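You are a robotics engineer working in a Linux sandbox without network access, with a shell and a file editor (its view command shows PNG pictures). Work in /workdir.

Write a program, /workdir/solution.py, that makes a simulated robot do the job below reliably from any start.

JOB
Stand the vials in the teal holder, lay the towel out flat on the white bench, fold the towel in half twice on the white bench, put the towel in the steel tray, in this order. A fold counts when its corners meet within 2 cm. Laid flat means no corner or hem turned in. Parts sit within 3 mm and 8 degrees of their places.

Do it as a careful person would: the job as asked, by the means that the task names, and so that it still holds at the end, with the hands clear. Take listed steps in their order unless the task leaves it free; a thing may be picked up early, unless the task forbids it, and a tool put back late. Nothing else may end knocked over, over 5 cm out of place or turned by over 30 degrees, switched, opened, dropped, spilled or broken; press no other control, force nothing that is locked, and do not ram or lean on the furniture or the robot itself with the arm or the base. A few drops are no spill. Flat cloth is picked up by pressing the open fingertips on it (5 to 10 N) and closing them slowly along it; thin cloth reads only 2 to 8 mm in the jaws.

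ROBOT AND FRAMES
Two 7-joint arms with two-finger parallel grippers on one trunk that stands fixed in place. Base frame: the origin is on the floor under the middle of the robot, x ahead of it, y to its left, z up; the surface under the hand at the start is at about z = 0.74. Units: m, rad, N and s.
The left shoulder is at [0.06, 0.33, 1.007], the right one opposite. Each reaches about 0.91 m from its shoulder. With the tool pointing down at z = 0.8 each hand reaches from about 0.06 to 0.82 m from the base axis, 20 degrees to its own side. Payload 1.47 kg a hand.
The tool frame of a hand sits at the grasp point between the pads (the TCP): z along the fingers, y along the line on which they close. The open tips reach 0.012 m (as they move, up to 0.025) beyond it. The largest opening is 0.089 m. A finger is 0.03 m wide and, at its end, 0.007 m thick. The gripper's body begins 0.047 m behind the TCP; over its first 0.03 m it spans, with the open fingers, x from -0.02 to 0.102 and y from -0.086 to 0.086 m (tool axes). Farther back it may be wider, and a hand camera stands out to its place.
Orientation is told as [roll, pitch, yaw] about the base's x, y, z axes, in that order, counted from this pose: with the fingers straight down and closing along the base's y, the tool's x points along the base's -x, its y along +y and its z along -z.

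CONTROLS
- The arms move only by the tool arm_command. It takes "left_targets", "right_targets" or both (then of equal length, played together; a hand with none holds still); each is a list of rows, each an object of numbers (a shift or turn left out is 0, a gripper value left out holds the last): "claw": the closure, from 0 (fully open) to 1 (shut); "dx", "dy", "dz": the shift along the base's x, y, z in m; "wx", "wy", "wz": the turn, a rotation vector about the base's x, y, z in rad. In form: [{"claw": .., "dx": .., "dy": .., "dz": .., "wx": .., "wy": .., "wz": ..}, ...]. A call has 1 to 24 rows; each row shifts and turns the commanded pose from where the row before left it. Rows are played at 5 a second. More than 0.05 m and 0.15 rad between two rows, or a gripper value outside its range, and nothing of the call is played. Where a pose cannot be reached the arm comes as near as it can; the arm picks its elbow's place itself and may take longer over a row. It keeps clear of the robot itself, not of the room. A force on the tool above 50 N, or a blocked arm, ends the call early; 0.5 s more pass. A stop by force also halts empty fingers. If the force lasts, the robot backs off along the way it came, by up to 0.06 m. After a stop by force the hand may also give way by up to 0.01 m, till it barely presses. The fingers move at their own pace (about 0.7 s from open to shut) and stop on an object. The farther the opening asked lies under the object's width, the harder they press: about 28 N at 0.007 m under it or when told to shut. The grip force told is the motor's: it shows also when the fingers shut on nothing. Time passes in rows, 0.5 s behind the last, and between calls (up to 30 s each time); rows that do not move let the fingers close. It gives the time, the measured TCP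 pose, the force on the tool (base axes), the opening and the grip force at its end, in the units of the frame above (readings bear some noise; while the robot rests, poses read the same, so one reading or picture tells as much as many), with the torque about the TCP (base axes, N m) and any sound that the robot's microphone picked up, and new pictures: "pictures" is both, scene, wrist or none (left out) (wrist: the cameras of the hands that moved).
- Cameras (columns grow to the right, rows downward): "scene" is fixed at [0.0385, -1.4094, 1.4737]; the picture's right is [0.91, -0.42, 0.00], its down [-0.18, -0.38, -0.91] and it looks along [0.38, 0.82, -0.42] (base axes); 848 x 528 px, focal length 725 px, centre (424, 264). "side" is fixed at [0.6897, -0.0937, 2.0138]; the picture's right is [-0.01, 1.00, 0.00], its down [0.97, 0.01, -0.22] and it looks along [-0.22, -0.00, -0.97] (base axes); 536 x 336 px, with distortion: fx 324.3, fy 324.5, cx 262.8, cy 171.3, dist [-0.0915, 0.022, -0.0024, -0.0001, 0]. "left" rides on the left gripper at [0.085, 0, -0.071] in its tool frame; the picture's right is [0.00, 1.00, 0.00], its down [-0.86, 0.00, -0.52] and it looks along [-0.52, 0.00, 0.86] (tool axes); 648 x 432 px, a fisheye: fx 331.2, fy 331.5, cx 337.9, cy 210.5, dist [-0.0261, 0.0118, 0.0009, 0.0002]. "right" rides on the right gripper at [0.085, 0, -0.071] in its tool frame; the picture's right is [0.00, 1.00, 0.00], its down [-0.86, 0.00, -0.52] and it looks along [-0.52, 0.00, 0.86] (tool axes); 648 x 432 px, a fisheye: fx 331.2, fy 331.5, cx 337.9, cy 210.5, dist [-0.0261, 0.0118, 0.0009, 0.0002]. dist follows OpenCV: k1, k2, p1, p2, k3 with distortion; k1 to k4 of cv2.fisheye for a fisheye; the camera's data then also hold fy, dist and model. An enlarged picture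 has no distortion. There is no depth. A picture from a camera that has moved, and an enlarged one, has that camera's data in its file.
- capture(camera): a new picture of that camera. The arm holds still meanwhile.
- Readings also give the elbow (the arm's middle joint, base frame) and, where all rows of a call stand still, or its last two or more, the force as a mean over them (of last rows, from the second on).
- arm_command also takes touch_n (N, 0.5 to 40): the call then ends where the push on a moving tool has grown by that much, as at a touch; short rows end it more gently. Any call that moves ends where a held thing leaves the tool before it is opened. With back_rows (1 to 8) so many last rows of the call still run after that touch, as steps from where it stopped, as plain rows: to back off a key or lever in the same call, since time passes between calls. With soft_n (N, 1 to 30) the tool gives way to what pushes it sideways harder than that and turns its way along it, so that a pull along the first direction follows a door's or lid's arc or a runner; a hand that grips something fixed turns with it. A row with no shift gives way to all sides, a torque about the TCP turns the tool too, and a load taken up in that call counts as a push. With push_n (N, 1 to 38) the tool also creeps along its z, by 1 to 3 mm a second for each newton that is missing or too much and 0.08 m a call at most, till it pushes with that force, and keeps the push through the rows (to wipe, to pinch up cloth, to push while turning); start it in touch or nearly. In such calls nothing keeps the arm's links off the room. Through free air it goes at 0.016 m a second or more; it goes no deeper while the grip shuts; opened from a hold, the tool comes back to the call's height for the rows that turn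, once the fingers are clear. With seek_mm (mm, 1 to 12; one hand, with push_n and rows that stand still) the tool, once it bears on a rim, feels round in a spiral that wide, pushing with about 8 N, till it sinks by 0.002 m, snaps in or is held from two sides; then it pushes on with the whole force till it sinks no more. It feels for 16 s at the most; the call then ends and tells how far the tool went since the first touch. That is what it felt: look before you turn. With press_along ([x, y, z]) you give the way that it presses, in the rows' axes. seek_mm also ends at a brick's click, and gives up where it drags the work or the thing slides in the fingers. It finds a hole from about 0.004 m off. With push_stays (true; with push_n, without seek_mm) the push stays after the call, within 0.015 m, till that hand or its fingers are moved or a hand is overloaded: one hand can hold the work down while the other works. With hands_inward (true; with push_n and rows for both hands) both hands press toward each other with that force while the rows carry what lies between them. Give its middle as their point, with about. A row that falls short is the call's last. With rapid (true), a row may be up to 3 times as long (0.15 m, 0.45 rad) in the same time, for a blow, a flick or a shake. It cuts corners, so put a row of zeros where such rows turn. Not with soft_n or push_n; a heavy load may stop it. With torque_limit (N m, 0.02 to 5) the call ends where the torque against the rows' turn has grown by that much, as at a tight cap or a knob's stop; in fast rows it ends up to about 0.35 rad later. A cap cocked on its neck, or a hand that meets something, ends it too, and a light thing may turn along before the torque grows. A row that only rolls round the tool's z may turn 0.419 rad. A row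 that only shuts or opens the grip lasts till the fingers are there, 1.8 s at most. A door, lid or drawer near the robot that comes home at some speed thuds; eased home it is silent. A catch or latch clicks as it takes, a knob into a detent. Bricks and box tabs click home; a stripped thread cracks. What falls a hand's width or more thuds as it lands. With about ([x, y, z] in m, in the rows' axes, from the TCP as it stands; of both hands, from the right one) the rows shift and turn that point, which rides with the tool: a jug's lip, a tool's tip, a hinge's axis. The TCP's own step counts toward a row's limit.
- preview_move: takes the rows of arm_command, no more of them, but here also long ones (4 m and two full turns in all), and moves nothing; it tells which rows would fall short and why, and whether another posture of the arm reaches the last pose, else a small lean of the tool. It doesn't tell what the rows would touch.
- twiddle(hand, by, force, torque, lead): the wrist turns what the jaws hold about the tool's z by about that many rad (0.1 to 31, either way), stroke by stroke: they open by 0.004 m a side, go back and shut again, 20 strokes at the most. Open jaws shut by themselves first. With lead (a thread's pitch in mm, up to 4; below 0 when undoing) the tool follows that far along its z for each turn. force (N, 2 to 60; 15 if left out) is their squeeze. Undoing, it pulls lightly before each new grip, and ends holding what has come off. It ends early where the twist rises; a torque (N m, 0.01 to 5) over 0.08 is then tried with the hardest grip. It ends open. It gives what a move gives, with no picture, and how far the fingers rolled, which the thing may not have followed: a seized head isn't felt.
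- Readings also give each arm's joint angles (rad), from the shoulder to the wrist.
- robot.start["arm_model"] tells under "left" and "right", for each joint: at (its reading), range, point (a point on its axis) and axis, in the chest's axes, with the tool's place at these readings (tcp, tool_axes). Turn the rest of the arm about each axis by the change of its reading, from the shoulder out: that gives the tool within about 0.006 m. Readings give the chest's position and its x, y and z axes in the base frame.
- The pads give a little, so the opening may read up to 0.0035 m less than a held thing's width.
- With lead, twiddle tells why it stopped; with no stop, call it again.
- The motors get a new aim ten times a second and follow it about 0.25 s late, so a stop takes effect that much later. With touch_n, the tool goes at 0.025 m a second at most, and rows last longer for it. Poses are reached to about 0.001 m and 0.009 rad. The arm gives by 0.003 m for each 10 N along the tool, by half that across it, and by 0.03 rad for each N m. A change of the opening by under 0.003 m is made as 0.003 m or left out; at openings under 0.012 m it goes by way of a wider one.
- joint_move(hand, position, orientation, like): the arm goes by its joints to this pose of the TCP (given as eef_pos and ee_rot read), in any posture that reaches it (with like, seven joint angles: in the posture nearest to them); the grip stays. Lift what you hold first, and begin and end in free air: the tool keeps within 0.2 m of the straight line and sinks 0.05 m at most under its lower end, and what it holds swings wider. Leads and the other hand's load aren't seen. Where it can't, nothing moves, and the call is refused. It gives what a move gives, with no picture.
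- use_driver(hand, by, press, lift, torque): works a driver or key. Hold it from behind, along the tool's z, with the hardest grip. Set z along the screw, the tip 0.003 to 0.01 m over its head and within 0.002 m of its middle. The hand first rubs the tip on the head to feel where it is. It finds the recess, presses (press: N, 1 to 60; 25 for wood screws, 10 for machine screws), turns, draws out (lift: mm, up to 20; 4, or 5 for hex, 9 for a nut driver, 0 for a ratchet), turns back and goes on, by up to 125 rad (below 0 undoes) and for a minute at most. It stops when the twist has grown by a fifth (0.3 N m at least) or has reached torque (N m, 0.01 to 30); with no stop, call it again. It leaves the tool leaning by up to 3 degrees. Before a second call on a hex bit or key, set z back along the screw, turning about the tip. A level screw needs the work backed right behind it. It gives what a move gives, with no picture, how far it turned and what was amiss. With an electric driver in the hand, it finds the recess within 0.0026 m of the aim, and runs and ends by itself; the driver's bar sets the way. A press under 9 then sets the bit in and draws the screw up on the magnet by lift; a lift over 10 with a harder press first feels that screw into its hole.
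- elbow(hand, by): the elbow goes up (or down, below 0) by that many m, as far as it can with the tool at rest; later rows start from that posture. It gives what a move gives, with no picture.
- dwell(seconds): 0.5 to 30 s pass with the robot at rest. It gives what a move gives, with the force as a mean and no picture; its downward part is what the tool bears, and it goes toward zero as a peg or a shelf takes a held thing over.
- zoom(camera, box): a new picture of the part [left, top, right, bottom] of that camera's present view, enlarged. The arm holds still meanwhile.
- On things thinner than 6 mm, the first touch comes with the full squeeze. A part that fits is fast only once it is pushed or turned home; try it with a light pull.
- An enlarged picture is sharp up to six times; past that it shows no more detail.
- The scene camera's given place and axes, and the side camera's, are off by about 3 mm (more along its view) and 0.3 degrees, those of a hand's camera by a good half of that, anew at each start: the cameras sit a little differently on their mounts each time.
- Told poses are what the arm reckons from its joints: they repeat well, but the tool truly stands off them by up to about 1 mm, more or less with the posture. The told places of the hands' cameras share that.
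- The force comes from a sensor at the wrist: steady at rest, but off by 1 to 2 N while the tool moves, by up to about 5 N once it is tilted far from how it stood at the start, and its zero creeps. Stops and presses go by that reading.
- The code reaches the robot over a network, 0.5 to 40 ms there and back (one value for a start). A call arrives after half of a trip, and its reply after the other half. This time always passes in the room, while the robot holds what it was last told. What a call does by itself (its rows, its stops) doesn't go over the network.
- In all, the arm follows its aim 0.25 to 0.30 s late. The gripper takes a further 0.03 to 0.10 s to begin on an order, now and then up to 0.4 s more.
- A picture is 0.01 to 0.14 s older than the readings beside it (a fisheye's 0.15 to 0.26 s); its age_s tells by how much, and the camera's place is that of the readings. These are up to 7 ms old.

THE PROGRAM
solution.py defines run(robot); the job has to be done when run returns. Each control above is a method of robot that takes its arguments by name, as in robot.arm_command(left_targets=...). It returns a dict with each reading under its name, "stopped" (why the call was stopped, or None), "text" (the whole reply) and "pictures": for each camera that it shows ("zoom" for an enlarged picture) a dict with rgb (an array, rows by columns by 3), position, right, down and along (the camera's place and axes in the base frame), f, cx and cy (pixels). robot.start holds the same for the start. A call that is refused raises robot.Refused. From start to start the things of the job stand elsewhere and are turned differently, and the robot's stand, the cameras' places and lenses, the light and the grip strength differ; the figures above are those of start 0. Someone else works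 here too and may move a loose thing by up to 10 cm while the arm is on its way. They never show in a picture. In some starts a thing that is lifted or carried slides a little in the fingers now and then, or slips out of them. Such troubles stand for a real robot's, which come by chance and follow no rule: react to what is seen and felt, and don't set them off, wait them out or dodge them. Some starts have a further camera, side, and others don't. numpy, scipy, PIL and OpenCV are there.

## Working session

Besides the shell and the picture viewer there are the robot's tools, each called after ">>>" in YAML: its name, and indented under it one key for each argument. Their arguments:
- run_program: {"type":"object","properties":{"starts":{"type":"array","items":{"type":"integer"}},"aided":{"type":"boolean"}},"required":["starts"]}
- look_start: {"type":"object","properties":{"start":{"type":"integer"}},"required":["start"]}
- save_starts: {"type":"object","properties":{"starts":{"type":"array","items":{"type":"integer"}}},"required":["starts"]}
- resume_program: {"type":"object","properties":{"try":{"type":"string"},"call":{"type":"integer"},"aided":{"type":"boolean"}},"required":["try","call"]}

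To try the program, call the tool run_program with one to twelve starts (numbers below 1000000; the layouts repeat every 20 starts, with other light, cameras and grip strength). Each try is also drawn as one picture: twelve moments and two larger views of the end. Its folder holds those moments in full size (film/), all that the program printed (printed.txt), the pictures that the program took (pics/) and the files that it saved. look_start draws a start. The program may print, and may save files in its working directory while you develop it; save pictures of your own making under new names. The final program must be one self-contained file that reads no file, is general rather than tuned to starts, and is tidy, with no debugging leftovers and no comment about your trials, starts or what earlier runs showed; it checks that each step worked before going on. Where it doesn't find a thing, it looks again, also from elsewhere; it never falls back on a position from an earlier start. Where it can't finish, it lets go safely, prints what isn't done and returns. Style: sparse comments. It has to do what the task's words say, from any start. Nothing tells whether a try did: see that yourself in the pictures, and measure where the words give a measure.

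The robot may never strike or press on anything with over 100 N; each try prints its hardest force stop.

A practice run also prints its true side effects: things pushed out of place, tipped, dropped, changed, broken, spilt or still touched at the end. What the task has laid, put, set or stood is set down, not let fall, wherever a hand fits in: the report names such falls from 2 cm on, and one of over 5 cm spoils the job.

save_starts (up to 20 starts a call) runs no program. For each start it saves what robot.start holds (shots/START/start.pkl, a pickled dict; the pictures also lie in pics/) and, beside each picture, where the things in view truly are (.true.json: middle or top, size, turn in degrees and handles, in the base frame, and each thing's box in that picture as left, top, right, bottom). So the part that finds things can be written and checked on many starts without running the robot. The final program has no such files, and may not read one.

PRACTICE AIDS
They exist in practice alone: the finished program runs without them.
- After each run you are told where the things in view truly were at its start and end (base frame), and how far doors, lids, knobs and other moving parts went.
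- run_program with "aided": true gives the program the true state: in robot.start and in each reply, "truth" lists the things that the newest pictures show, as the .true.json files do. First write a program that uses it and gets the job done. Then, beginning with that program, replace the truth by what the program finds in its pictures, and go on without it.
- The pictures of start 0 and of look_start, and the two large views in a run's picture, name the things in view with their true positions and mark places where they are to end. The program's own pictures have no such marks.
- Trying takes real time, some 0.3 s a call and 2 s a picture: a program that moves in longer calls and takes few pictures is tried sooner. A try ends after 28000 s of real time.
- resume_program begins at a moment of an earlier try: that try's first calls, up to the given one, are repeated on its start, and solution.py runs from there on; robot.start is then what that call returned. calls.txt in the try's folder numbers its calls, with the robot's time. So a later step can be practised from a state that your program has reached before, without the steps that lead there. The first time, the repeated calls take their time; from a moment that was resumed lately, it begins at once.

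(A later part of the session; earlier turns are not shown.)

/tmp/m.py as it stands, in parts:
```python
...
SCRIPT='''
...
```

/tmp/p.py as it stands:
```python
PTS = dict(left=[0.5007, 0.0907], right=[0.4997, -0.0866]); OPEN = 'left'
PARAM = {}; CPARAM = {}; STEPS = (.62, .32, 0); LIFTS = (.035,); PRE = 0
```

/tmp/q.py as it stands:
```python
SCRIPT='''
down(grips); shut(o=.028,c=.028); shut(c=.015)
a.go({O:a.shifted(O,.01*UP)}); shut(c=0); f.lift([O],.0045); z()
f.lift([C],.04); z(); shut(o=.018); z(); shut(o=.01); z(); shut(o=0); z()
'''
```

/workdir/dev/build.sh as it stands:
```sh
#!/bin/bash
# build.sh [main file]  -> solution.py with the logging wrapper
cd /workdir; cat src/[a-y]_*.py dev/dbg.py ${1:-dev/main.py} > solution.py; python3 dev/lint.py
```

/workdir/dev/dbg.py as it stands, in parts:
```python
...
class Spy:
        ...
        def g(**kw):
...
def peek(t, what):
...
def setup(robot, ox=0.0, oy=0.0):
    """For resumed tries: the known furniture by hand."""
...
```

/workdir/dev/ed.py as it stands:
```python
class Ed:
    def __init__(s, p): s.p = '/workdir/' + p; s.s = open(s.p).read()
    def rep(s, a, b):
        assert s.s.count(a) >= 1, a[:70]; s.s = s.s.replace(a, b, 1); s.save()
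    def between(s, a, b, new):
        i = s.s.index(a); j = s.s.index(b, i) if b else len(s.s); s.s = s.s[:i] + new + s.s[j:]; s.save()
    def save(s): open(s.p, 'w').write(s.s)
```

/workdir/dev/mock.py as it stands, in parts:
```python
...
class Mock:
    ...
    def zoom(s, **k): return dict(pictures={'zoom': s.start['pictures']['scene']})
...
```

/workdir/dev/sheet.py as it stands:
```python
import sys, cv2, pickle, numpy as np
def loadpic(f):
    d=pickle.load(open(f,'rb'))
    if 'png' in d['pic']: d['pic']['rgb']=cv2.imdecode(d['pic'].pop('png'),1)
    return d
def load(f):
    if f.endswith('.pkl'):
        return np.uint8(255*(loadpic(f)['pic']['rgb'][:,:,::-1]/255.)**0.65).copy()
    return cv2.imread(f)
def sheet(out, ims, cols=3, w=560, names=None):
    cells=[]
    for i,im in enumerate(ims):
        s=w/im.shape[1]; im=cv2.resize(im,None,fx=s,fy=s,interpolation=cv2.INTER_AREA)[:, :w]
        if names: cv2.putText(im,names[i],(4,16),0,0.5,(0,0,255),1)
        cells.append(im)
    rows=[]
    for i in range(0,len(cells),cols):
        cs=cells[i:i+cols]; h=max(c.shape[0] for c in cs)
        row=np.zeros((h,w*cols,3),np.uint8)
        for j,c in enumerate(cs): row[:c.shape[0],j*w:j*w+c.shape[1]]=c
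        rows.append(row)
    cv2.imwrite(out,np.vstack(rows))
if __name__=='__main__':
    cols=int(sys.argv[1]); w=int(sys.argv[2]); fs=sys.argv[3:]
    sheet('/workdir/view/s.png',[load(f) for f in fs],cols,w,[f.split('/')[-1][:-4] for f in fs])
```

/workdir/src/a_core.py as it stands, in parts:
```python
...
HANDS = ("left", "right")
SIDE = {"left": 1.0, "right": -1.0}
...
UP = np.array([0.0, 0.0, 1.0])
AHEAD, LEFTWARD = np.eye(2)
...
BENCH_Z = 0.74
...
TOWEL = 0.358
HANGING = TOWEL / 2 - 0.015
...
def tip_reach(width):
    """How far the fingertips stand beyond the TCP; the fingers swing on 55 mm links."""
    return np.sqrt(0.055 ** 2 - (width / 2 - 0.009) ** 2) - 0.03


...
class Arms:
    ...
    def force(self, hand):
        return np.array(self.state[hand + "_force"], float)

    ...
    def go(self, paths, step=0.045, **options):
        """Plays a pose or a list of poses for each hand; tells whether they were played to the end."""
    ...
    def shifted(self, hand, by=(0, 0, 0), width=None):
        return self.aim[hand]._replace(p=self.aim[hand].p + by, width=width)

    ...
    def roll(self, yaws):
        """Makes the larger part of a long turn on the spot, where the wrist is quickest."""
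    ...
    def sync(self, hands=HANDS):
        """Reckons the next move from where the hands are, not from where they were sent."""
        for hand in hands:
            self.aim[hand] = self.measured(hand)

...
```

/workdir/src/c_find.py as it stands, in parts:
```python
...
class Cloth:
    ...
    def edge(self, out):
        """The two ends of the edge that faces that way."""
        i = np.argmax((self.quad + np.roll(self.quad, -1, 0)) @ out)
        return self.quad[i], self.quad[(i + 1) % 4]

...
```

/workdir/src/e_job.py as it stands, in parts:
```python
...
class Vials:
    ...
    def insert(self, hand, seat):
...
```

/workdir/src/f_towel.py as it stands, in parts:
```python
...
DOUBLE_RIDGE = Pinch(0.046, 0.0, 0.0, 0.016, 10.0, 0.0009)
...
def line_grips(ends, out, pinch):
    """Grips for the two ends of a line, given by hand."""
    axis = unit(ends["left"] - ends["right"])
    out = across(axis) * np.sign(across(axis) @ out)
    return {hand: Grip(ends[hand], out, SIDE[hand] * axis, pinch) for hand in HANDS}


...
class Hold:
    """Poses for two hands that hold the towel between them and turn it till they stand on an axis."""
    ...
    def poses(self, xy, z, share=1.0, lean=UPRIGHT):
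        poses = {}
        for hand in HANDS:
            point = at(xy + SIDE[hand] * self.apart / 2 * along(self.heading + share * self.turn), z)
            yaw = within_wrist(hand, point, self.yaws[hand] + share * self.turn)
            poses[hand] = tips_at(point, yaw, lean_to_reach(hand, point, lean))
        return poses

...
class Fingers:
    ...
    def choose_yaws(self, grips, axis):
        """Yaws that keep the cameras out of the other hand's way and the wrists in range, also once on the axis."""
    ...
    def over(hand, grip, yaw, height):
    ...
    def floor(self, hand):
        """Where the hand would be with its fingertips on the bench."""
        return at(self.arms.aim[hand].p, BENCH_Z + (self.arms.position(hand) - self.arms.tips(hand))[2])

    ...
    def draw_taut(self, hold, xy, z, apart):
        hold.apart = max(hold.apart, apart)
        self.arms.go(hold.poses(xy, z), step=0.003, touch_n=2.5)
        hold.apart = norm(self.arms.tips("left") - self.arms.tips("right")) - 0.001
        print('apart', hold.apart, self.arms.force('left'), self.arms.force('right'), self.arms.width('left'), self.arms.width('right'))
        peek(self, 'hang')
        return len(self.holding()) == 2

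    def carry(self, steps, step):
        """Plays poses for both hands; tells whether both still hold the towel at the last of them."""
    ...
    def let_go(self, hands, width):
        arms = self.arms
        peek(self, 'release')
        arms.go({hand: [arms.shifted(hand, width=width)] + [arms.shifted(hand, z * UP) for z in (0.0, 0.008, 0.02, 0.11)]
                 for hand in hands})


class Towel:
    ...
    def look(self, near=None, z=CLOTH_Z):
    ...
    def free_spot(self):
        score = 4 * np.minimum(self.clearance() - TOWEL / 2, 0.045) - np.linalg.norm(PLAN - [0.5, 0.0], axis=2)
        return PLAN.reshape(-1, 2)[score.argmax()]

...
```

```bash
cd /workdir; cat dev/x4.py dev/xp.sh dev/xv.sh dev/x5.py; for s in 320 321 327 339 324 335; do grep -B3 -m1 "== fold_again" runs/045_start$s/log.txt | cut -c1-60 | head -1; done
```

```text
def run(robot):
    r, a, b, t = setup(robot); f = t.fingers
    pinch = DOUBLE_RIDGE._replace(**PARAM)
    grips = line_grips({h: np.array(PTS[h]) for h in HANDS}, AHEAD, pinch); yaws = f.choose_yaws(grips, LEFTWARD)
    O = OPEN; C = OTHER[O]
    grips[C] = grips[C]._replace(pinch=DOUBLE_RIDGE._replace(**CPARAM))
    def z(h=O): a.zoom(h, [338 - 100, 255 - 110, 338 + 100, 255 + 60])
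    def press(ns):
        for _ in range(5):
            ex = {h: a.force(h)[2] - n for h, n in ns.items()}
            if max(map(abs, ex.values())) < 1.5: break
            a.go({h: a.shifted(h, ex[h] * 0.0005 * UP) for h in ns})
    def down(gs):
        a.go({h: [f.over(h, g, yaws[h], k) for k in (0.03, 0.02, 0.009, 0.004, -0.0007)] for h, g in gs.items()})
        press({h: g.pinch.press for h, g in gs.items()})
    def shut(**ws): a.go({h: a.shifted(h, width=ws[k]) for k, h in (('o', O), ('c', C)) if k in ws})
    exec(SCRIPT, dict(globals(), **locals()))
    for k in LIFTS:
        f.lift(HANDS, k); z(O); say(k, [a.width(h) for h in HANDS], r.corners().round(3).tolist())
#!/bin/bash
cd /workdir; echo "$1" > /tmp/q.py; cat dev/x4.py /tmp/p.py /tmp/q.py > /tmp/m.py; dev/build.sh /tmp/m.py | grep -v LOOKOUTS; true
#!/bin/bash
cd /workdir; d=$(ls -d runs/* | tail -1); sed 's/{.*}//; s/ r\[[^]]*\]//g; s/ j7 [-0-9.]*//g; s/arm_command //' $d/log.txt | grep -E "${1:-zoom|capture}" | cut -c1-150; python3 dev/sheet.py 5 384 $(ls $d/p*.pkl | head -20)

def run(robot):
    global PEEK
    PEEK = ('eased', 'lifted', 'hang', 'lying')
    r, a, b, t = setup(robot, *OFF)
    t.look(); print('== fold_again')
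    if t.fold_again() and STOW: print('== stow'); t.stow()
OFF = (0, 0); STOW = True
108 capture 2s {'camera': 'right'} [[0.332,0.084,0.744],[0.3
112 capture 2s {'camera': 'right'} [[0.325,0.08,0.743],[0.31
110 capture 2s {'camera': 'right'} [[0.317,0.082,0.741],[0.3
113 capture 2s {'camera': 'right'} [[0.368,0.103,0.743],[0.3
114 capture 2s {'camera': 'right'} [[0.677,-0.1,0.741],[0.67
106 capture 1s {'camera': 'right'} [[0.723,-0.084,0.742],[0.
```

View /workdir/start0/pics/000_scene.png

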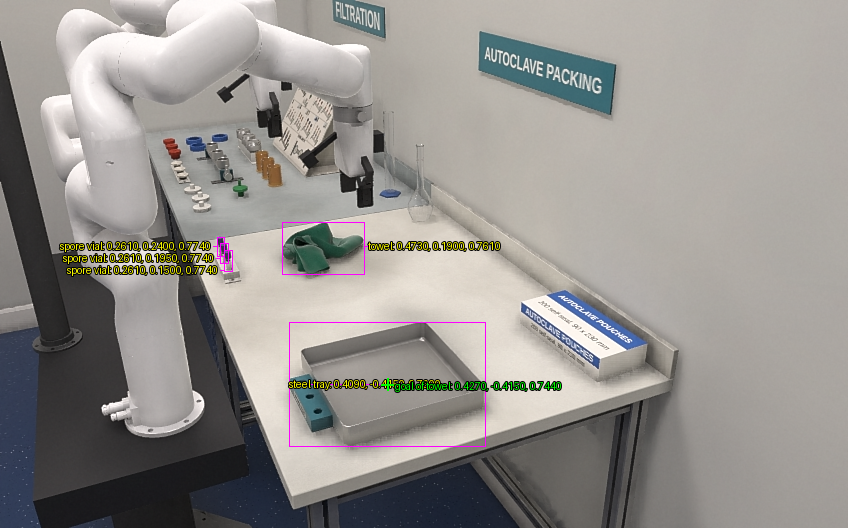

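```bash
cd /workdir && cat /tmp/p.py; cat > dev/x6.py <<'E'

def run(robot):
    global PEEK
    r, a, b, t = setup(robot, *OFF); f = t.fingers; PEEK = ('hang', 'lying')
    pinch = DOUBLE_RIDGE._replace(**PARAM)
    if PTS is None:
        t.look(); pts = {h: np.mean(t.cloth.edge(SIDE[h] * LEFTWARD), 0) for h in HANDS}
    else: pts = {h: np.array(PTS[h]) for h in HANDS}
    grips = line_grips({h: pts[h] + SHIFT * AHEAD for h in HANDS}, AHEAD, pinch); yaws = f.choose_yaws(grips, LEFTWARD)
    def z(*hs):
        for h in hs or [OPEN]: a.zoom(h, [338 - 160, 255 - 150, 338 + 160, 255 + 120])
    def press(n):
        for _ in range(5):
            ex = {h: a.force(h)[2] - n for h in HANDS}
            if max(map(abs, ex.values())) < 1.5: break
            a.go({h: a.shifted(h, ex[h] * 0.0005 * UP) for h in HANDS})
    def down():
        a.roll(yaws)
        a.go({h: [f.over(h, g, yaws[h], k) for k in (0.06, 0.03, 0.02, 0.009, 0.004, -0.0007)] for h, g in grips.items()})
        press(pinch.press)
    W = [pinch.width]
    def shut(w, step=0.004):
        ws = np.linspace(W[0], w, int(np.ceil(abs(W[0] - w) / step)) + 1)[1:]
        a.go({h: [a.shifted(h, (tip_reach(k) - tip_reach(W[0])) * UP, k) for k in ws] for h in HANDS}); W[0] = w
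    def ease(k): a.go({h: a.aim[h]._replace(p=f.floor(h) + k * UP) for h in HANDS})
    def lay(lean=0.45, out=0.03, short=0.03):
        spot = t.free_spot(); way = -AHEAD; H = HANGING - short
        hold, top = Hold(a, LEFTWARD), BENCH_Z + H + 0.03
        f.carry([hold.poses(hold.middle + k * (spot - hold.middle), top, k) for k in np.linspace(0, 1, 3)], 0.02)
        f.draw_taut(hold, spot, top, TOWEL / 2 - 2 * pinch.inset)
        knots = ((-0.035, H + 0.012), (-0.028, H), (0.015, H - 0.012), (0.06, H - 0.037), (H - 0.034, 0.055), (H - 0.012, 0.016), (H, 0.009))
        f.carry([hold.poses(spot + (s - TOWEL / 4) * way, BENCH_Z + k, lean=-lean * way * (1 - k / knots[0][1])) for s, k in knots], 0.015)
        z(); f.let_go(HANDS, out); t.look(spot); peek(t, 'lying')
    exec(SCRIPT, dict(globals(), **locals()))
OFF = (0, 0); SHIFT = 0
E
sed -i 's#dev/x4.py#${X:-dev/x6.py}#' dev/xp.sh
dev/xp.sh "PARAM=dict(width=.088,press=8); SCRIPT='''
down(); z(); shut(.072); press(8); z(); shut(.052); z(*HANDS); ease(.004); z(); shut(.026); z(); shut(0,.013); z(*HANDS); f.lift(HANDS,.035); z(); lay()
'''"
```

```text
PTS = dict(left=[0.5007, 0.0907], right=[0.4997, -0.0866]); OPEN = 'left'
PARAM = {}; CPARAM = {}; STEPS = (.62, .32, 0); LIFTS = (.035,); PRE = 0
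```

>>> resume_program:
  try: "028_start228"
  call: 82
  aided: true

```text
start 228: the program ran to its end; ended at 173 s after 29 calls; force stops 0; side effects: none; picture: runs/046_start228/film.png
truly, at the start (base frame, m): spore vial middle [0.261, 0.24, 0.774], turned -90.0 degrees; spore vial middle [0.261, 0.195, 0.774], turned -90.0 degrees; spore vial middle [0.261, 0.15, 0.774], turned -90.0 degrees; towel middle [0.473, 0.19, 0.761], its own corners [[0.473, 0.168, 0.741], [0.423, 0.067, 0.75], [0.546, 0.221, 0.741], [0.496, 0.336, 0.741]], 24% lying open; white bench top [0.543, -0.105, 0.74], turned -90.0 degrees; tray top [0.427, -0.415, 0.744], turned -90.0 degrees; steel tray middle [0.409, -0.415, 0.76], turned -90.0 degrees
truly, at the end (base frame, m): spore vial middle [0.261, 0.24, 0.774], turned -90.0 degrees; spore vial middle [0.261, 0.195, 0.774], turned -90.0 degrees; spore vial middle [0.261, 0.15, 0.774], turned -90.0 degrees; towel middle [0.515, 0.003, 0.746], its own corners [[0.598, 0.089, 0.757], [0.588, 0.092, 0.747], [0.587, 0.086, 0.741], [0.601, 0.085, 0.747]], 26% lying open; white bench top [0.543, -0.105, 0.74], turned -90.0 degrees; tray top [0.427, -0.415, 0.744], turned -90.0 degrees
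```

```bash
cd /workdir && dev/xv.sh "." | cut -c1-170
```

```text
1 9s t=141.7 L n6 [0.5017,0.0748,0.755] F[-0.5,1.1,5.4] w0.0887 g2 R n6 [0.5013,-0.0701,0.7553] F[-0.8,-0.2,7.8] w0.0879 g5 
2 8s t=143.0 L n1 [0.5022,0.0739,0.7547] F[0.0,-0.1,7.0] w0.0887 g3 R n1 [0.5012,-0.0701,0.7555] F[0.0,-0.3,7.4] w0.0873 g4 
3 zoom 3s  [[0.679,0.091,0.75],[0.326,0.088,0.746],[0.322,0.087,0.741],[0.677,0.09,0.745]] open 0.51 top 0.75
4 8s t=144.5 L n4 [0.503,0.0736,0.7609] F[0.7,0.2,7.6] w0.0716 g2 R n4 [0.5017,-0.0692,0.7607] F[-0.7,0.4,7.5] w0.0713 g3 
5 zoom 2s  [[0.672,0.091,0.751],[0.335,0.089,0.746],[0.331,0.088,0.741],[0.67,0.091,0.745]] open 0.48 top 0.758
6 11s t=146.4 L n5 [0.5022,0.0733,0.7651] F[0.0,-1.5,6.6] w0.0513 g1 R n5 [0.5013,-0.0693,0.7654] F[0.3,-0.4,6.9] w0.0508 g1 
7 zoom 3s  [[0.661,0.091,0.751],[0.343,0.088,0.746],[0.339,0.087,0.741],[0.659,0.091,0.745]] open 0.46 top 0.771
8 zoom 2s  [[0.661,0.091,0.751],[0.343,0.088,0.746],[0.339,0.087,0.741],[0.659,0.091,0.745]] open 0.46 top 0.771
9 5s t=147.3 L n1 [0.5008,0.0751,0.7665] F[0.3,-0.2,0.3] w0.0505 g0 R n1 [0.4999,-0.0709,0.766] F[0.2,0.5,0.5] w0.0505 g0 
10 zoom 2s  [[0.66,0.091,0.751],[0.343,0.088,0.746],[0.339,0.087,0.741],[0.658,0.091,0.745]] open 0.47 top 0.77
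11 4s t=148.3 L n7 [0.5007,0.0752,0.7675] F[0.1,-0.2,0.2] w0.0476 g0 R n7 [0.5001,-0.0708,0.7675] F[-0.2,0.1,0.4] w0.0473 g0  !! stopped in row 1 (rig
12 zoom 2s  [[0.658,0.091,0.751],[0.343,0.088,0.746],[0.339,0.087,0.741],[0.657,0.091,0.745]] open 0.46 top 0.771
13 32s t=154.8 L n2 [0.501,0.0749,0.7687] F[-0.3,-0.1,3.2] w0.0064 g11 R n2 [0.5004,-0.0704,0.7676] F[0.6,0.2,2.5] w0.0043 g28 
14 zoom 2s  [[0.646,0.091,0.75],[0.366,0.096,0.746],[0.357,0.093,0.741],[0.645,0.09,0.745]] open 0.42 top 0.774
15 zoom 2s  [[0.646,0.091,0.75],[0.366,0.096,0.746],[0.357,0.093,0.741],[0.645,0.09,0.745]] open 0.42 top 0.774
16 10s t=156.3 L n4 [0.5005,0.0749,0.7991] F[-0.1,-0.4,0.1] w0.0049 g28 R n4 [0.4996,-0.0708,0.799] F[-0.1,0.2,0.2] w0.0043 g28 
17 zoom 2s  [[0.638,0.089,0.751],[0.377,0.1,0.746],[0.369,0.097,0.741],[0.637,0.089,0.746]] open 0.4 top 0.804
18 17s t=158.9 L n9 [0.5014,0.0728,0.9273] F[0.1,-0.2,0.2] w0.0049 g28 R n9 [0.5021,-0.0731,0.9287] F[0.1,0.0,0.6] w0.0043 g28 
19 4s t=159.6 L n1 [0.5014,0.0735,0.9273] F[0.0,-0.9,0.1] w0.0049 g28 R n1 [0.5016,-0.073,0.9284] F[0.0,0.6,-0.2] w0.0043 g28 
  # apart 0.1456278063091634 [ 0.  -0.9  0.1] [ 0.   0.6 -0.2] 0.0049 0.0043
20 capture 1s  [[0.521,0.088,0.758],[0.486,0.093,0.767],[0.491,0.085,0.75],[0.51,0.085,0.753]] open 0.05 top 0.933
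21 zoom 2s  [[0.521,0.088,0.757],[0.484,0.092,0.767],[0.489,0.085,0.751],[0.51,0.085,0.753]] open 0.05 top 0.933
  #   peek hang 21 [0.0049, 0.0043]
  #   TRUE n21 open 0.05 top 0.933 [[0.521, 0.088, 0.757], [0.484, 0.092, 0.767], [0.489, 0.085, 0.751], [0.51, 0.085, 0.753]] d [12, 18, 21, 30, 33, 
22 34s t=165.2 L n24 [0.4774,0.0734,0.8078] F[0.5,0.3,-0.8] w0.0049 g28 R n24 [0.4776,-0.0726,0.8086] F[0.4,-0.2,0.0] w0.0043 g28 
23 11s t=166.8 L n4 [0.4465,0.0727,0.7709] F[0.8,0.2,-1.2] w0.0049 g28 R n4 [0.4467,-0.0727,0.7713] F[0.2,-0.3,0.0] w0.0043 g28 
24 zoom 2s  [[0.599,0.089,0.756],[0.589,0.092,0.747],[0.587,0.086,0.741],[0.601,0.084,0.747]] open 0.24 top 0.777
25 13s t=169.8 L n6 [0.4465,0.073,0.8808] F[0.7,0.5,-1.3] w0.0296 g0 R n6 [0.4477,-0.072,0.8814] F[0.3,-0.3,0.2] w0.0304 g0 
26 3s t=172.1 L n8 [0.5016,0.1501,1.1399] F[-0.1,0.0,0.1] w0.0157 g0 R n8 [0.5022,-0.1494,1.1407] F[-0.1,0.0,0.2] w0.0165 g0 
27 capture 2s  [[0.598,0.089,0.757],[0.588,0.092,0.747],[0.587,0.086,0.741],[0.601,0.085,0.747]] open 0.26 top 0.761
28 capture 2s  [[0.598,0.089,0.757],[0.588,0.092,0.747],[0.587,0.086,0.741],[0.601,0.085,0.747]] open 0.26 top 0.761
  # cloth share 0.247 whole 1 ragged 0.003 sides [0.18  0.173 0.181 0.18 ] missing [0.005 0.005 0.001 0.01 ] quad [[0.423, 0.087], [0.423, -0.093], [0
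  #   TRUE n28 open 0.26 top 0.761 [[0.598, 0.089, 0.757], [0.588, 0.092, 0.747], [0.587, 0.086, 0.741], [0.601, 0.085, 0.747]] d [9, 11, 14, 15, 15, 
29 zoom 1s  [[0.598,0.089,0.757],[0.588,0.092,0.747],[0.587,0.086,0.741],[0.601,0.085,0.747]] open 0.26 top 0.761
  #   peek lying 29 [0.0157, 0.0165]
  #   TRUE n29 open 0.26 top 0.761 [[0.598, 0.089, 0.757], [0.588, 0.092, 0.747], [0.587, 0.086, 0.741], [0.601, 0.085, 0.747]] d [9, 11, 14, 15, 15, 
```

View /workdir/view/s.png

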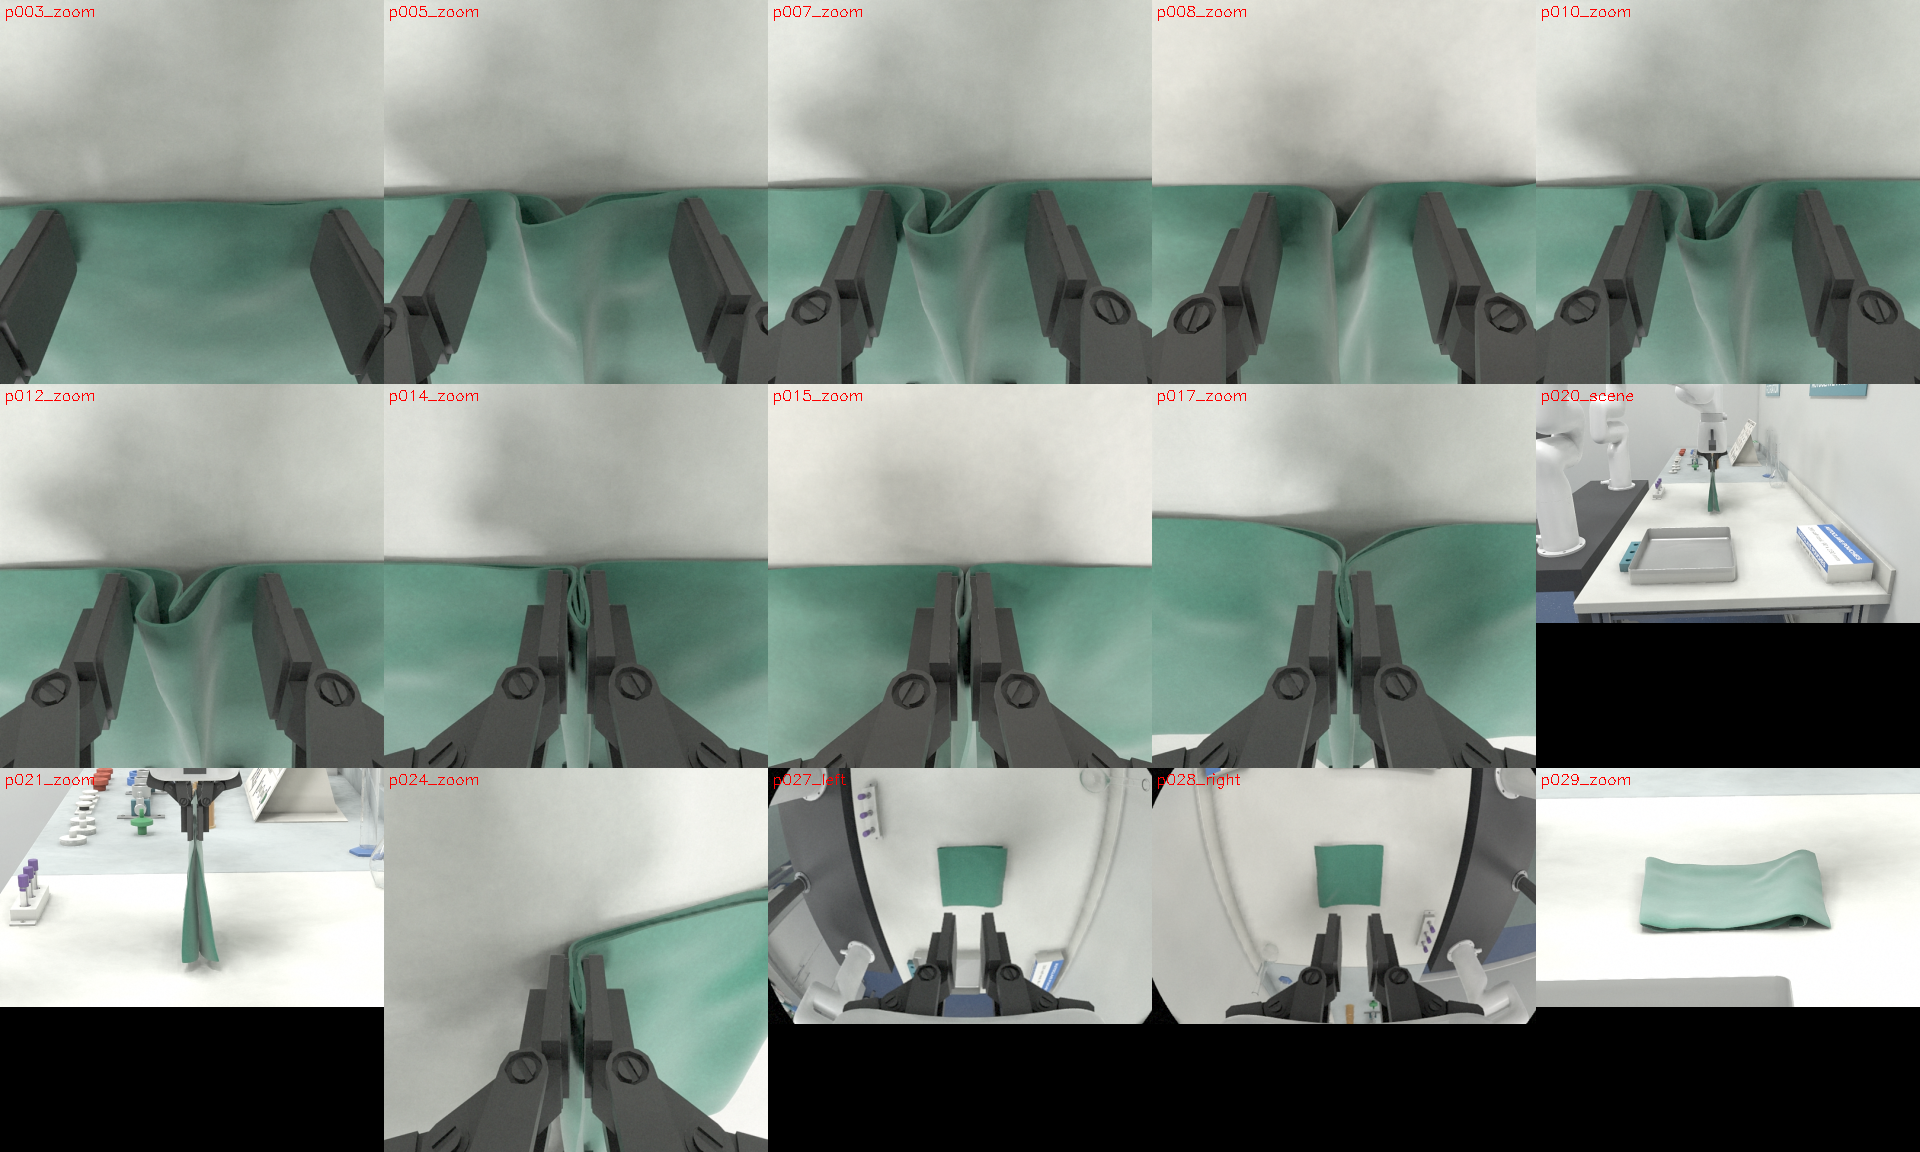

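```bash
cd /workdir && grep "!!" runs/046_start228/log.txt | sed 's/.*!!//' ; dev/xp.sh "PARAM=dict(width=.088,press=8); SCRIPT='''
down(); shut(.052); z(); shut(.036); z(); shut(.024); z(*HANDS); shut(.014); z(*HANDS); ease(.004); shut(0,.02); z(*HANDS); f.lift(HANDS,.035); z(); lay(short=.025)
'''"
```

```text
 stopped in row 1 (right hand): the held thing left the tool; the commanded pose is now the measured one
```

>>> resume_program:
  try: "028_start228"
  call: 82
  aided: true

```text
start 228: the program ran to its end; ended at 177 s after 33 calls; force stops 0; side effects: none; picture: runs/047_start228/film.png
truly, at the start (base frame, m): spore vial middle [0.261, 0.24, 0.774], turned -90.0 degrees; spore vial middle [0.261, 0.195, 0.774], turned -90.0 degrees; spore vial middle [0.261, 0.15, 0.774], turned -90.0 degrees; towel middle [0.473, 0.19, 0.761], its own corners [[0.473, 0.168, 0.741], [0.423, 0.067, 0.75], [0.546, 0.221, 0.741], [0.496, 0.336, 0.741]], 24% lying open; white bench top [0.543, -0.105, 0.74], turned -90.0 degrees; tray top [0.427, -0.415, 0.744], turned -90.0 degrees; steel tray middle [0.409, -0.415, 0.76], turned -90.0 degrees
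truly, at the end (base frame, m): spore vial middle [0.261, 0.24, 0.774], turned -90.0 degrees; spore vial middle [0.261, 0.195, 0.774], turned -90.0 degrees; spore vial middle [0.261, 0.15, 0.774], turned -90.0 degrees; towel middle [0.517, -0.011, 0.747], its own corners [[0.6, 0.091, 0.744], [0.578, 0.083, 0.741], [0.56, 0.028, 0.741], [0.57, 0.018, 0.741]], 28% lying open; white bench top [0.543, -0.105, 0.74], turned -90.0 degrees; tray top [0.427, -0.415, 0.744], turned -90.0 degrees
```

```bash
cd /workdir && dev/xv.sh "." | cut -c1-170
```

```text
1 4s t=140.9 L n6 [0.5018,0.0748,0.755] F[-0.7,0.9,5.6] w0.0887 g2 R n6 [0.5005,-0.0704,0.755] F[-0.8,-1.0,5.5] w0.0887 g2 
2 7s t=142.3 L n1 [0.5021,0.0739,0.7547] F[-0.8,0.8,10.4] w0.0884 g6 R n1 [0.501,-0.0701,0.7547] F[-0.7,-0.4,7.8] w0.0887 g3 
3 3s t=143.1 L n1 [0.5022,0.0741,0.7557] F[0.6,-0.3,5.3] w0.0867 g3 R n1 [0.501,-0.0701,0.7548] F[-0.6,-0.1,8.1] w0.0887 g3 
4 3s t=143.9 L n1 [0.5026,0.074,0.7554] F[-1.0,0.3,8.2] w0.0873 g4 R n1 [0.501,-0.0701,0.7548] F[-0.8,0.0,7.6] w0.0887 g4 
5 17s t=146.8 L n9 [0.5022,0.0734,0.7653] F[-0.4,0.0,7.7] w0.0516 g2 R n9 [0.5015,-0.0695,0.7651] F[0.2,0.6,8.5] w0.0508 g2 
6 zoom 3s  [[0.662,0.09,0.751],[0.343,0.087,0.746],[0.339,0.087,0.741],[0.66,0.09,0.745]] open 0.46 top 0.77
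7 10s t=148.5 L n4 [0.5016,0.0734,0.7671] F[-1.1,0.3,7.8] w0.0348 g1 R n4 [0.5014,-0.0697,0.767] F[-0.3,-0.8,9.3] w0.0357 g1 
8 zoom 2s  [[0.653,0.091,0.751],[0.351,0.087,0.746],[0.347,0.086,0.741],[0.651,0.091,0.745]] open 0.44 top 0.774
9 17s t=150.9 L n3 [0.5022,0.0734,0.7676] F[0.0,-0.2,7.5] w0.0235 g0 R n3 [0.5015,-0.0698,0.7675] F[-0.7,0.1,9.4] w0.0232 g1 
10 zoom 2s  [[0.648,0.09,0.75],[0.358,0.087,0.746],[0.353,0.086,0.741],[0.646,0.09,0.745]] open 0.42 top 0.772
11 zoom 2s  [[0.648,0.09,0.75],[0.358,0.087,0.746],[0.353,0.086,0.741],[0.646,0.09,0.745]] open 0.42 top 0.772
12 14s t=153.2 L n3 [0.5022,0.0735,0.7678] F[0.8,-0.3,6.3] w0.0139 g2 R n3 [0.5015,-0.0695,0.7676] F[-1.4,-1.1,9.9] w0.0136 g1 
13 zoom 2s  [[0.645,0.089,0.751],[0.362,0.086,0.746],[0.356,0.085,0.741],[0.644,0.089,0.745]] open 0.42 top 0.774
14 zoom 2s  [[0.645,0.089,0.751],[0.362,0.086,0.746],[0.356,0.085,0.741],[0.644,0.089,0.745]] open 0.42 top 0.774
15 5s t=154.1 L n1 [0.5003,0.0749,0.7689] F[0.0,-0.1,0.4] w0.0136 g1 R n1 [0.4998,-0.0708,0.7687] F[0.3,0.1,0.1] w0.0133 g0 
16 9s t=155.7 L n1 [0.5007,0.0749,0.7692] F[0.0,-0.4,0.1] w0.0104 g26 R n1 [0.4995,-0.0707,0.7684] F[0.2,0.6,0.8] w0.0041 g28 
17 zoom 2s  [[0.645,0.091,0.75],[0.362,0.085,0.746],[0.354,0.083,0.741],[0.644,0.09,0.744]] open 0.42 top 0.775
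18 zoom 2s  [[0.645,0.091,0.75],[0.362,0.085,0.746],[0.354,0.083,0.741],[0.644,0.09,0.744]] open 0.42 top 0.775
19 9s t=157.2 L n4 [0.5005,0.0749,0.7998] F[0.1,-0.3,0.0] w0.0104 g26 R n4 [0.5,-0.0713,0.7997] F[0.2,0.0,0.4] w0.0041 g28 
20 zoom 2s  [[0.642,0.088,0.751],[0.37,0.083,0.746],[0.362,0.08,0.741],[0.64,0.088,0.745]] open 0.39 top 0.804
21 15s t=159.8 L n9 [0.5018,0.0732,0.9334] F[-0.2,-0.5,0.3] w0.0104 g26 R n9 [0.5027,-0.0734,0.9336] F[-0.1,0.3,0.1] w0.0041 g28 
22 3s t=160.6 L n1 [0.5018,0.0733,0.9332] F[-0.1,-0.4,0.0] w0.0104 g26 R n1 [0.5026,-0.0733,0.9334] F[0.1,0.4,0.1] w0.0041 g28 
  # apart 0.14552659109788788 [-0.1 -0.4  0. ] [0.1 0.4 0.1] 0.0104 0.0041
23 capture 1s  [[0.526,0.084,0.762],[0.483,0.079,0.772],[0.461,0.026,0.741],[0.537,0.035,0.741]] open 0.08 top 0.938
24 zoom 2s  [[0.526,0.084,0.762],[0.484,0.079,0.772],[0.461,0.026,0.741],[0.538,0.035,0.741]] open 0.08 top 0.938
  #   peek hang 24 [0.0104, 0.0041]
  #   TRUE n24 open 0.08 top 0.938 [[0.526, 0.084, 0.762], [0.484, 0.079, 0.772], [0.461, 0.026, 0.741], [0.538, 0.035, 0.741]] d [43, 55, 66, 76, 78,
25 36s t=166.1 L n24 [0.4728,0.0723,0.8086] F[0.5,0.3,-1.0] w0.0104 g26 R n24 [0.4735,-0.0734,0.809] F[0.4,-0.2,0.2] w0.0041 g27 
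26 21s t=169.0 L n4 [0.4419,0.073,0.7715] F[1.4,0.1,-1.5] w0.0099 g25 R n4 [0.4426,-0.0731,0.7715] F[0.4,0.6,0.5] w0.0041 g28 
27 zoom 2s  [[0.601,0.091,0.744],[0.578,0.083,0.741],[0.56,0.028,0.741],[0.57,0.018,0.741]] open 0.26 top 0.78
28 10s t=171.3 L n6 [0.4417,0.0727,0.8811] F[0.6,0.6,-1.2] w0.0299 g0 R n6 [0.4418,-0.0729,0.8807] F[0.3,-0.5,0.1] w0.0299 g0 
29 4s t=173.6 L n8 [0.501,0.1494,1.1402] F[-0.1,-0.1,0.2] w0.0159 g0 R n8 [0.5023,-0.15,1.14] F[-0.1,0.0,0.1] w0.0159 g0 
30 joint_move 4s t=176.8 L n0 [0.5009,0.1495,1.1401] F[-0.1,0.1,0.1] w0.0159 g0 R n0 [0.5015,-0.1506,1.1402] F[0.1,0.0,0.0] w0.0159 g0 
31 capture 2s  [[0.6,0.091,0.744],[0.578,0.083,0.741],[0.56,0.028,0.741],[0.57,0.018,0.741]] open 0.28 top 0.781
32 capture 2s  [[0.6,0.091,0.744],[0.578,0.083,0.741],[0.56,0.028,0.741],[0.57,0.018,0.741]] open 0.28 top 0.781
  # cloth share 0.271 whole 1 ragged 0.017 sides [0.178 0.178 0.203 0.194] missing [0.009 0.005 0.02  0.003] quad [[0.41, 0.089], [0.426, -0.088], [0.
  #   TRUE n32 open 0.28 top 0.781 [[0.6, 0.091, 0.744], [0.578, 0.083, 0.741], [0.56, 0.028, 0.741], [0.57, 0.018, 0.741]] d [14, 24, 58, 65, 75, 79]
33 zoom 1s  [[0.6,0.091,0.744],[0.578,0.083,0.741],[0.56,0.028,0.741],[0.57,0.018,0.741]] open 0.28 top 0.781
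  #   peek lying 33 [0.0159, 0.0159]
  #   TRUE n33 open 0.28 top 0.781 [[0.6, 0.091, 0.744], [0.578, 0.083, 0.741], [0.56, 0.028, 0.741], [0.57, 0.018, 0.741]] d [14, 24, 58, 65, 75, 79]
```

View /workdir/view/s.png

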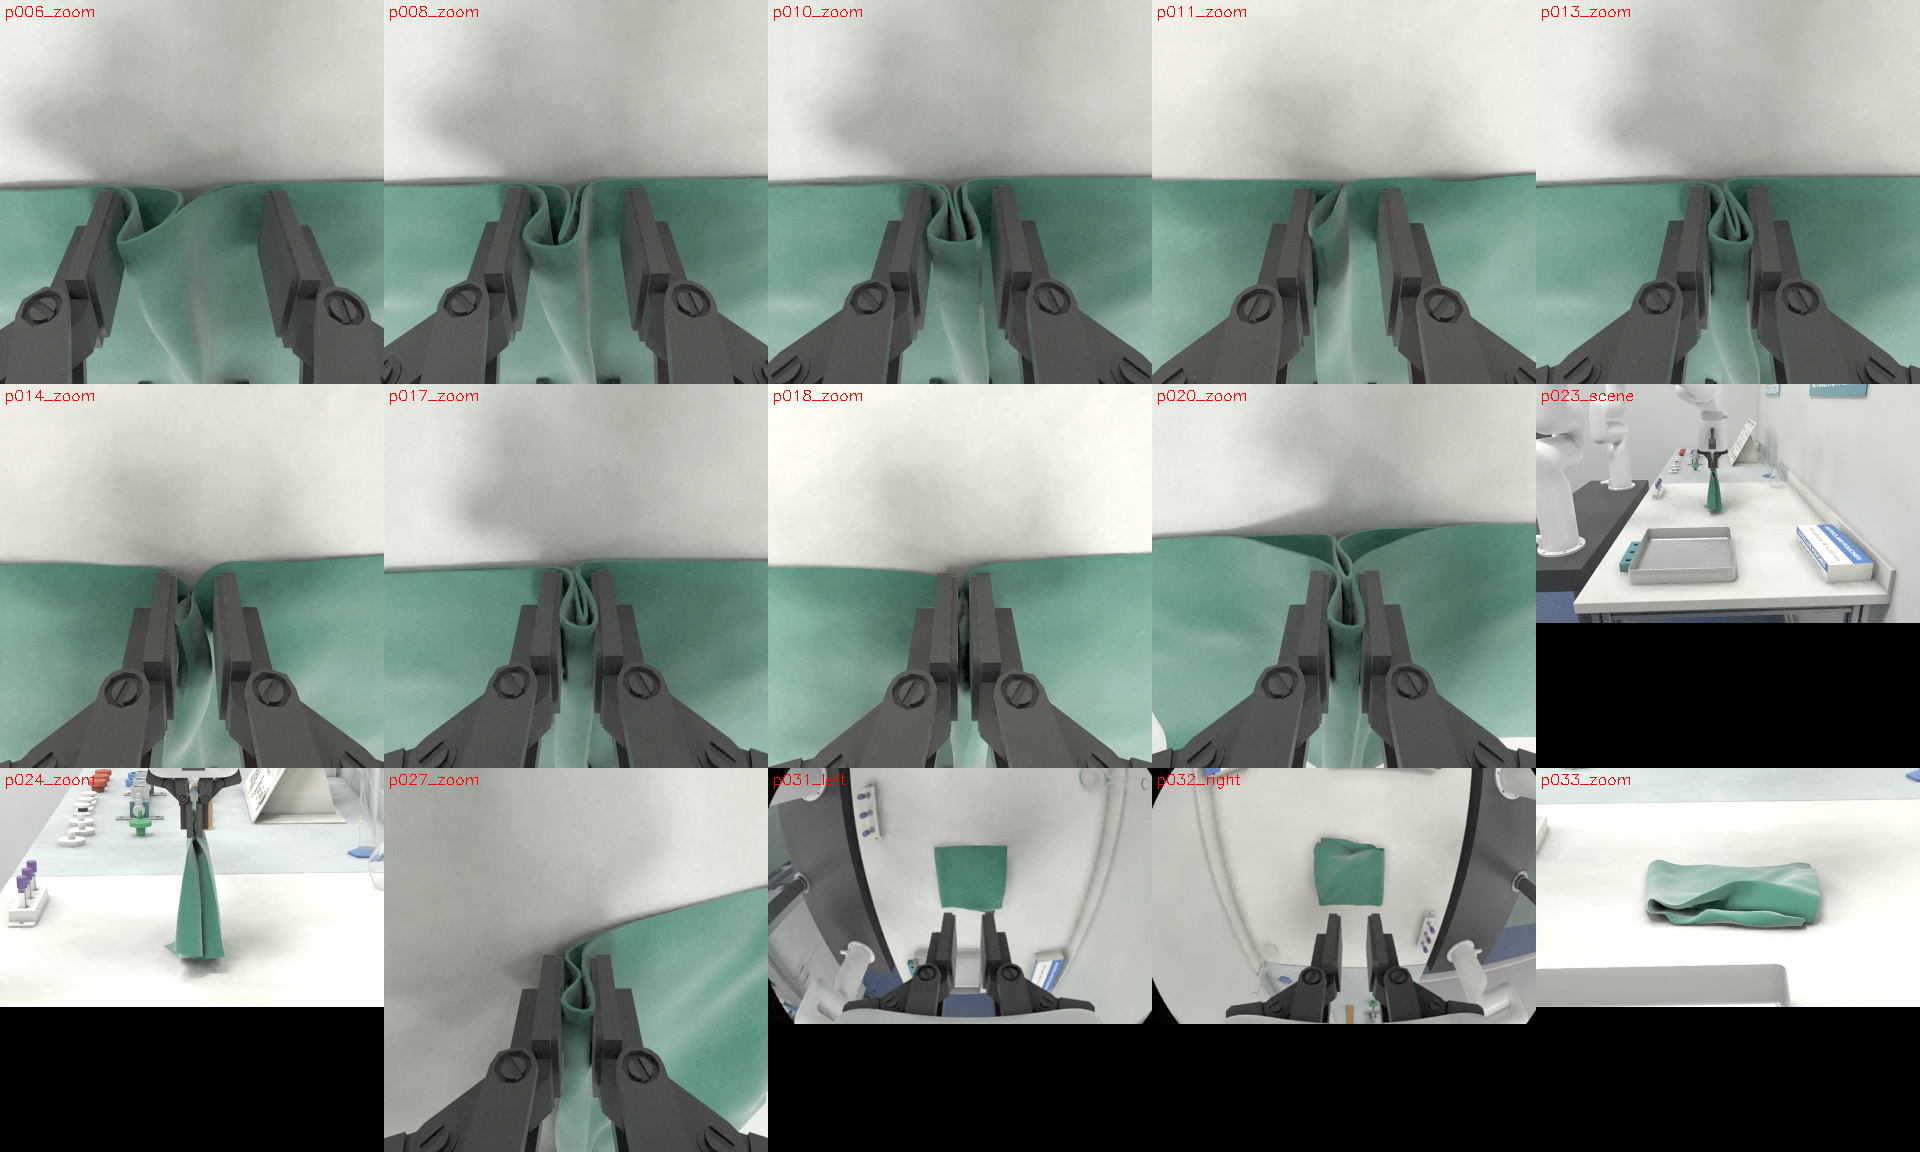

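```bash
cd /workdir; python3 - <<'E'
import sys; sys.path.insert(0,'dev')
from ed import Ed
e=Ed('dev/x6.py')
e.rep("    def lay(", """    def again(w):
        a.sync()
        gs = {h: g._replace(pinch=pinch._replace(width=w)) for h, g in grips.items()}
        ease(.006)
        for _ in range(2):
            if a.go({h: [f.over(h, g, yaws[h], k) for k in (0.006, 0.006, 0.006, 0.003, -0.0007)] for h, g in gs.items()}): break
        press(pinch.press); W[0] = w
    def clamp():
        for _ in range(3):
            if a.go({h: a.shifted(h, width=0.0) for h in HANDS}): break
    def lay(""")
e.rep("a.zoom(h, [338 - 160, 255 - 150, 338 + 160, 255 + 120])", "a.zoom(h, [338 - 150, 255 - 60, 338 + 150, 255 + 170])")
E
cat > dev/xv.sh <<'E'
#!/bin/bash
cd /workdir; d=$(ls -d runs/* | tail -1); sed 's/{.*}//; s/ r\[[^]]*\]//g; s/ j7 [-0-9.]*//g; s/arm_command [0-9]*s //; s/ n[0-9]* \[[-0-9.]*,[-0-9.]*,/ [/g; s/F\[[-0-9.]*,[-0-9.]*,/F[/g; s/0\.\([0-9][0-9][0-9]\?\)/.\1/g' $d/log.txt | grep -E "${1:-zoom|capture}" | cut -c1-150 | awk '{k=$0; sub(/^[0-9]+ [a-z]+ [0-9]+s/,"",k); if(k!=p) print; p=k}'; python3 dev/sheet.py 6 320 $(ls $d/p*zoom.pkl | head -18)
E
dev/xp.sh "PARAM=dict(width=.088,press=8); SCRIPT='''
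down(); shut(.032); z(*HANDS); again(.06); z(); shut(.032); z(*HANDS); shut(.016); z(*HANDS); ease(.004); clamp(); z(*HANDS); f.lift(HANDS,.035); z(); lay(short=.04)
'''"
```

```text
(no output)
```

>>> resume_program:
  try: "028_start228"
  call: 82
  aided: true

```text
start 228: the program ran to its end; ended at 181 s after 34 calls; force stops 0; side effects: none; picture: runs/048_start228/film.png
truly, at the start (base frame, m): spore vial middle [0.261, 0.24, 0.774], turned -90.0 degrees; spore vial middle [0.261, 0.195, 0.774], turned -90.0 degrees; spore vial middle [0.261, 0.15, 0.774], turned -90.0 degrees; towel middle [0.473, 0.19, 0.761], its own corners [[0.473, 0.168, 0.741], [0.423, 0.067, 0.75], [0.546, 0.221, 0.741], [0.496, 0.336, 0.741]], 24% lying open; white bench top [0.543, -0.105, 0.74], turned -90.0 degrees; tray top [0.427, -0.415, 0.744], turned -90.0 degrees; steel tray middle [0.409, -0.415, 0.76], turned -90.0 degrees
truly, at the end (base frame, m): spore vial middle [0.261, 0.24, 0.774], turned -90.0 degrees; spore vial middle [0.261, 0.195, 0.774], turned -90.0 degrees; spore vial middle [0.261, 0.15, 0.774], turned -90.0 degrees; towel middle [0.515, 0.007, 0.744], its own corners [[0.599, 0.092, 0.76], [0.592, 0.089, 0.746], [0.586, 0.082, 0.741], [0.601, 0.091, 0.752]], 26% lying open; white bench top [0.543, -0.105, 0.74], turned -90.0 degrees; tray top [0.427, -0.415, 0.744], turned -90.0 degrees
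```

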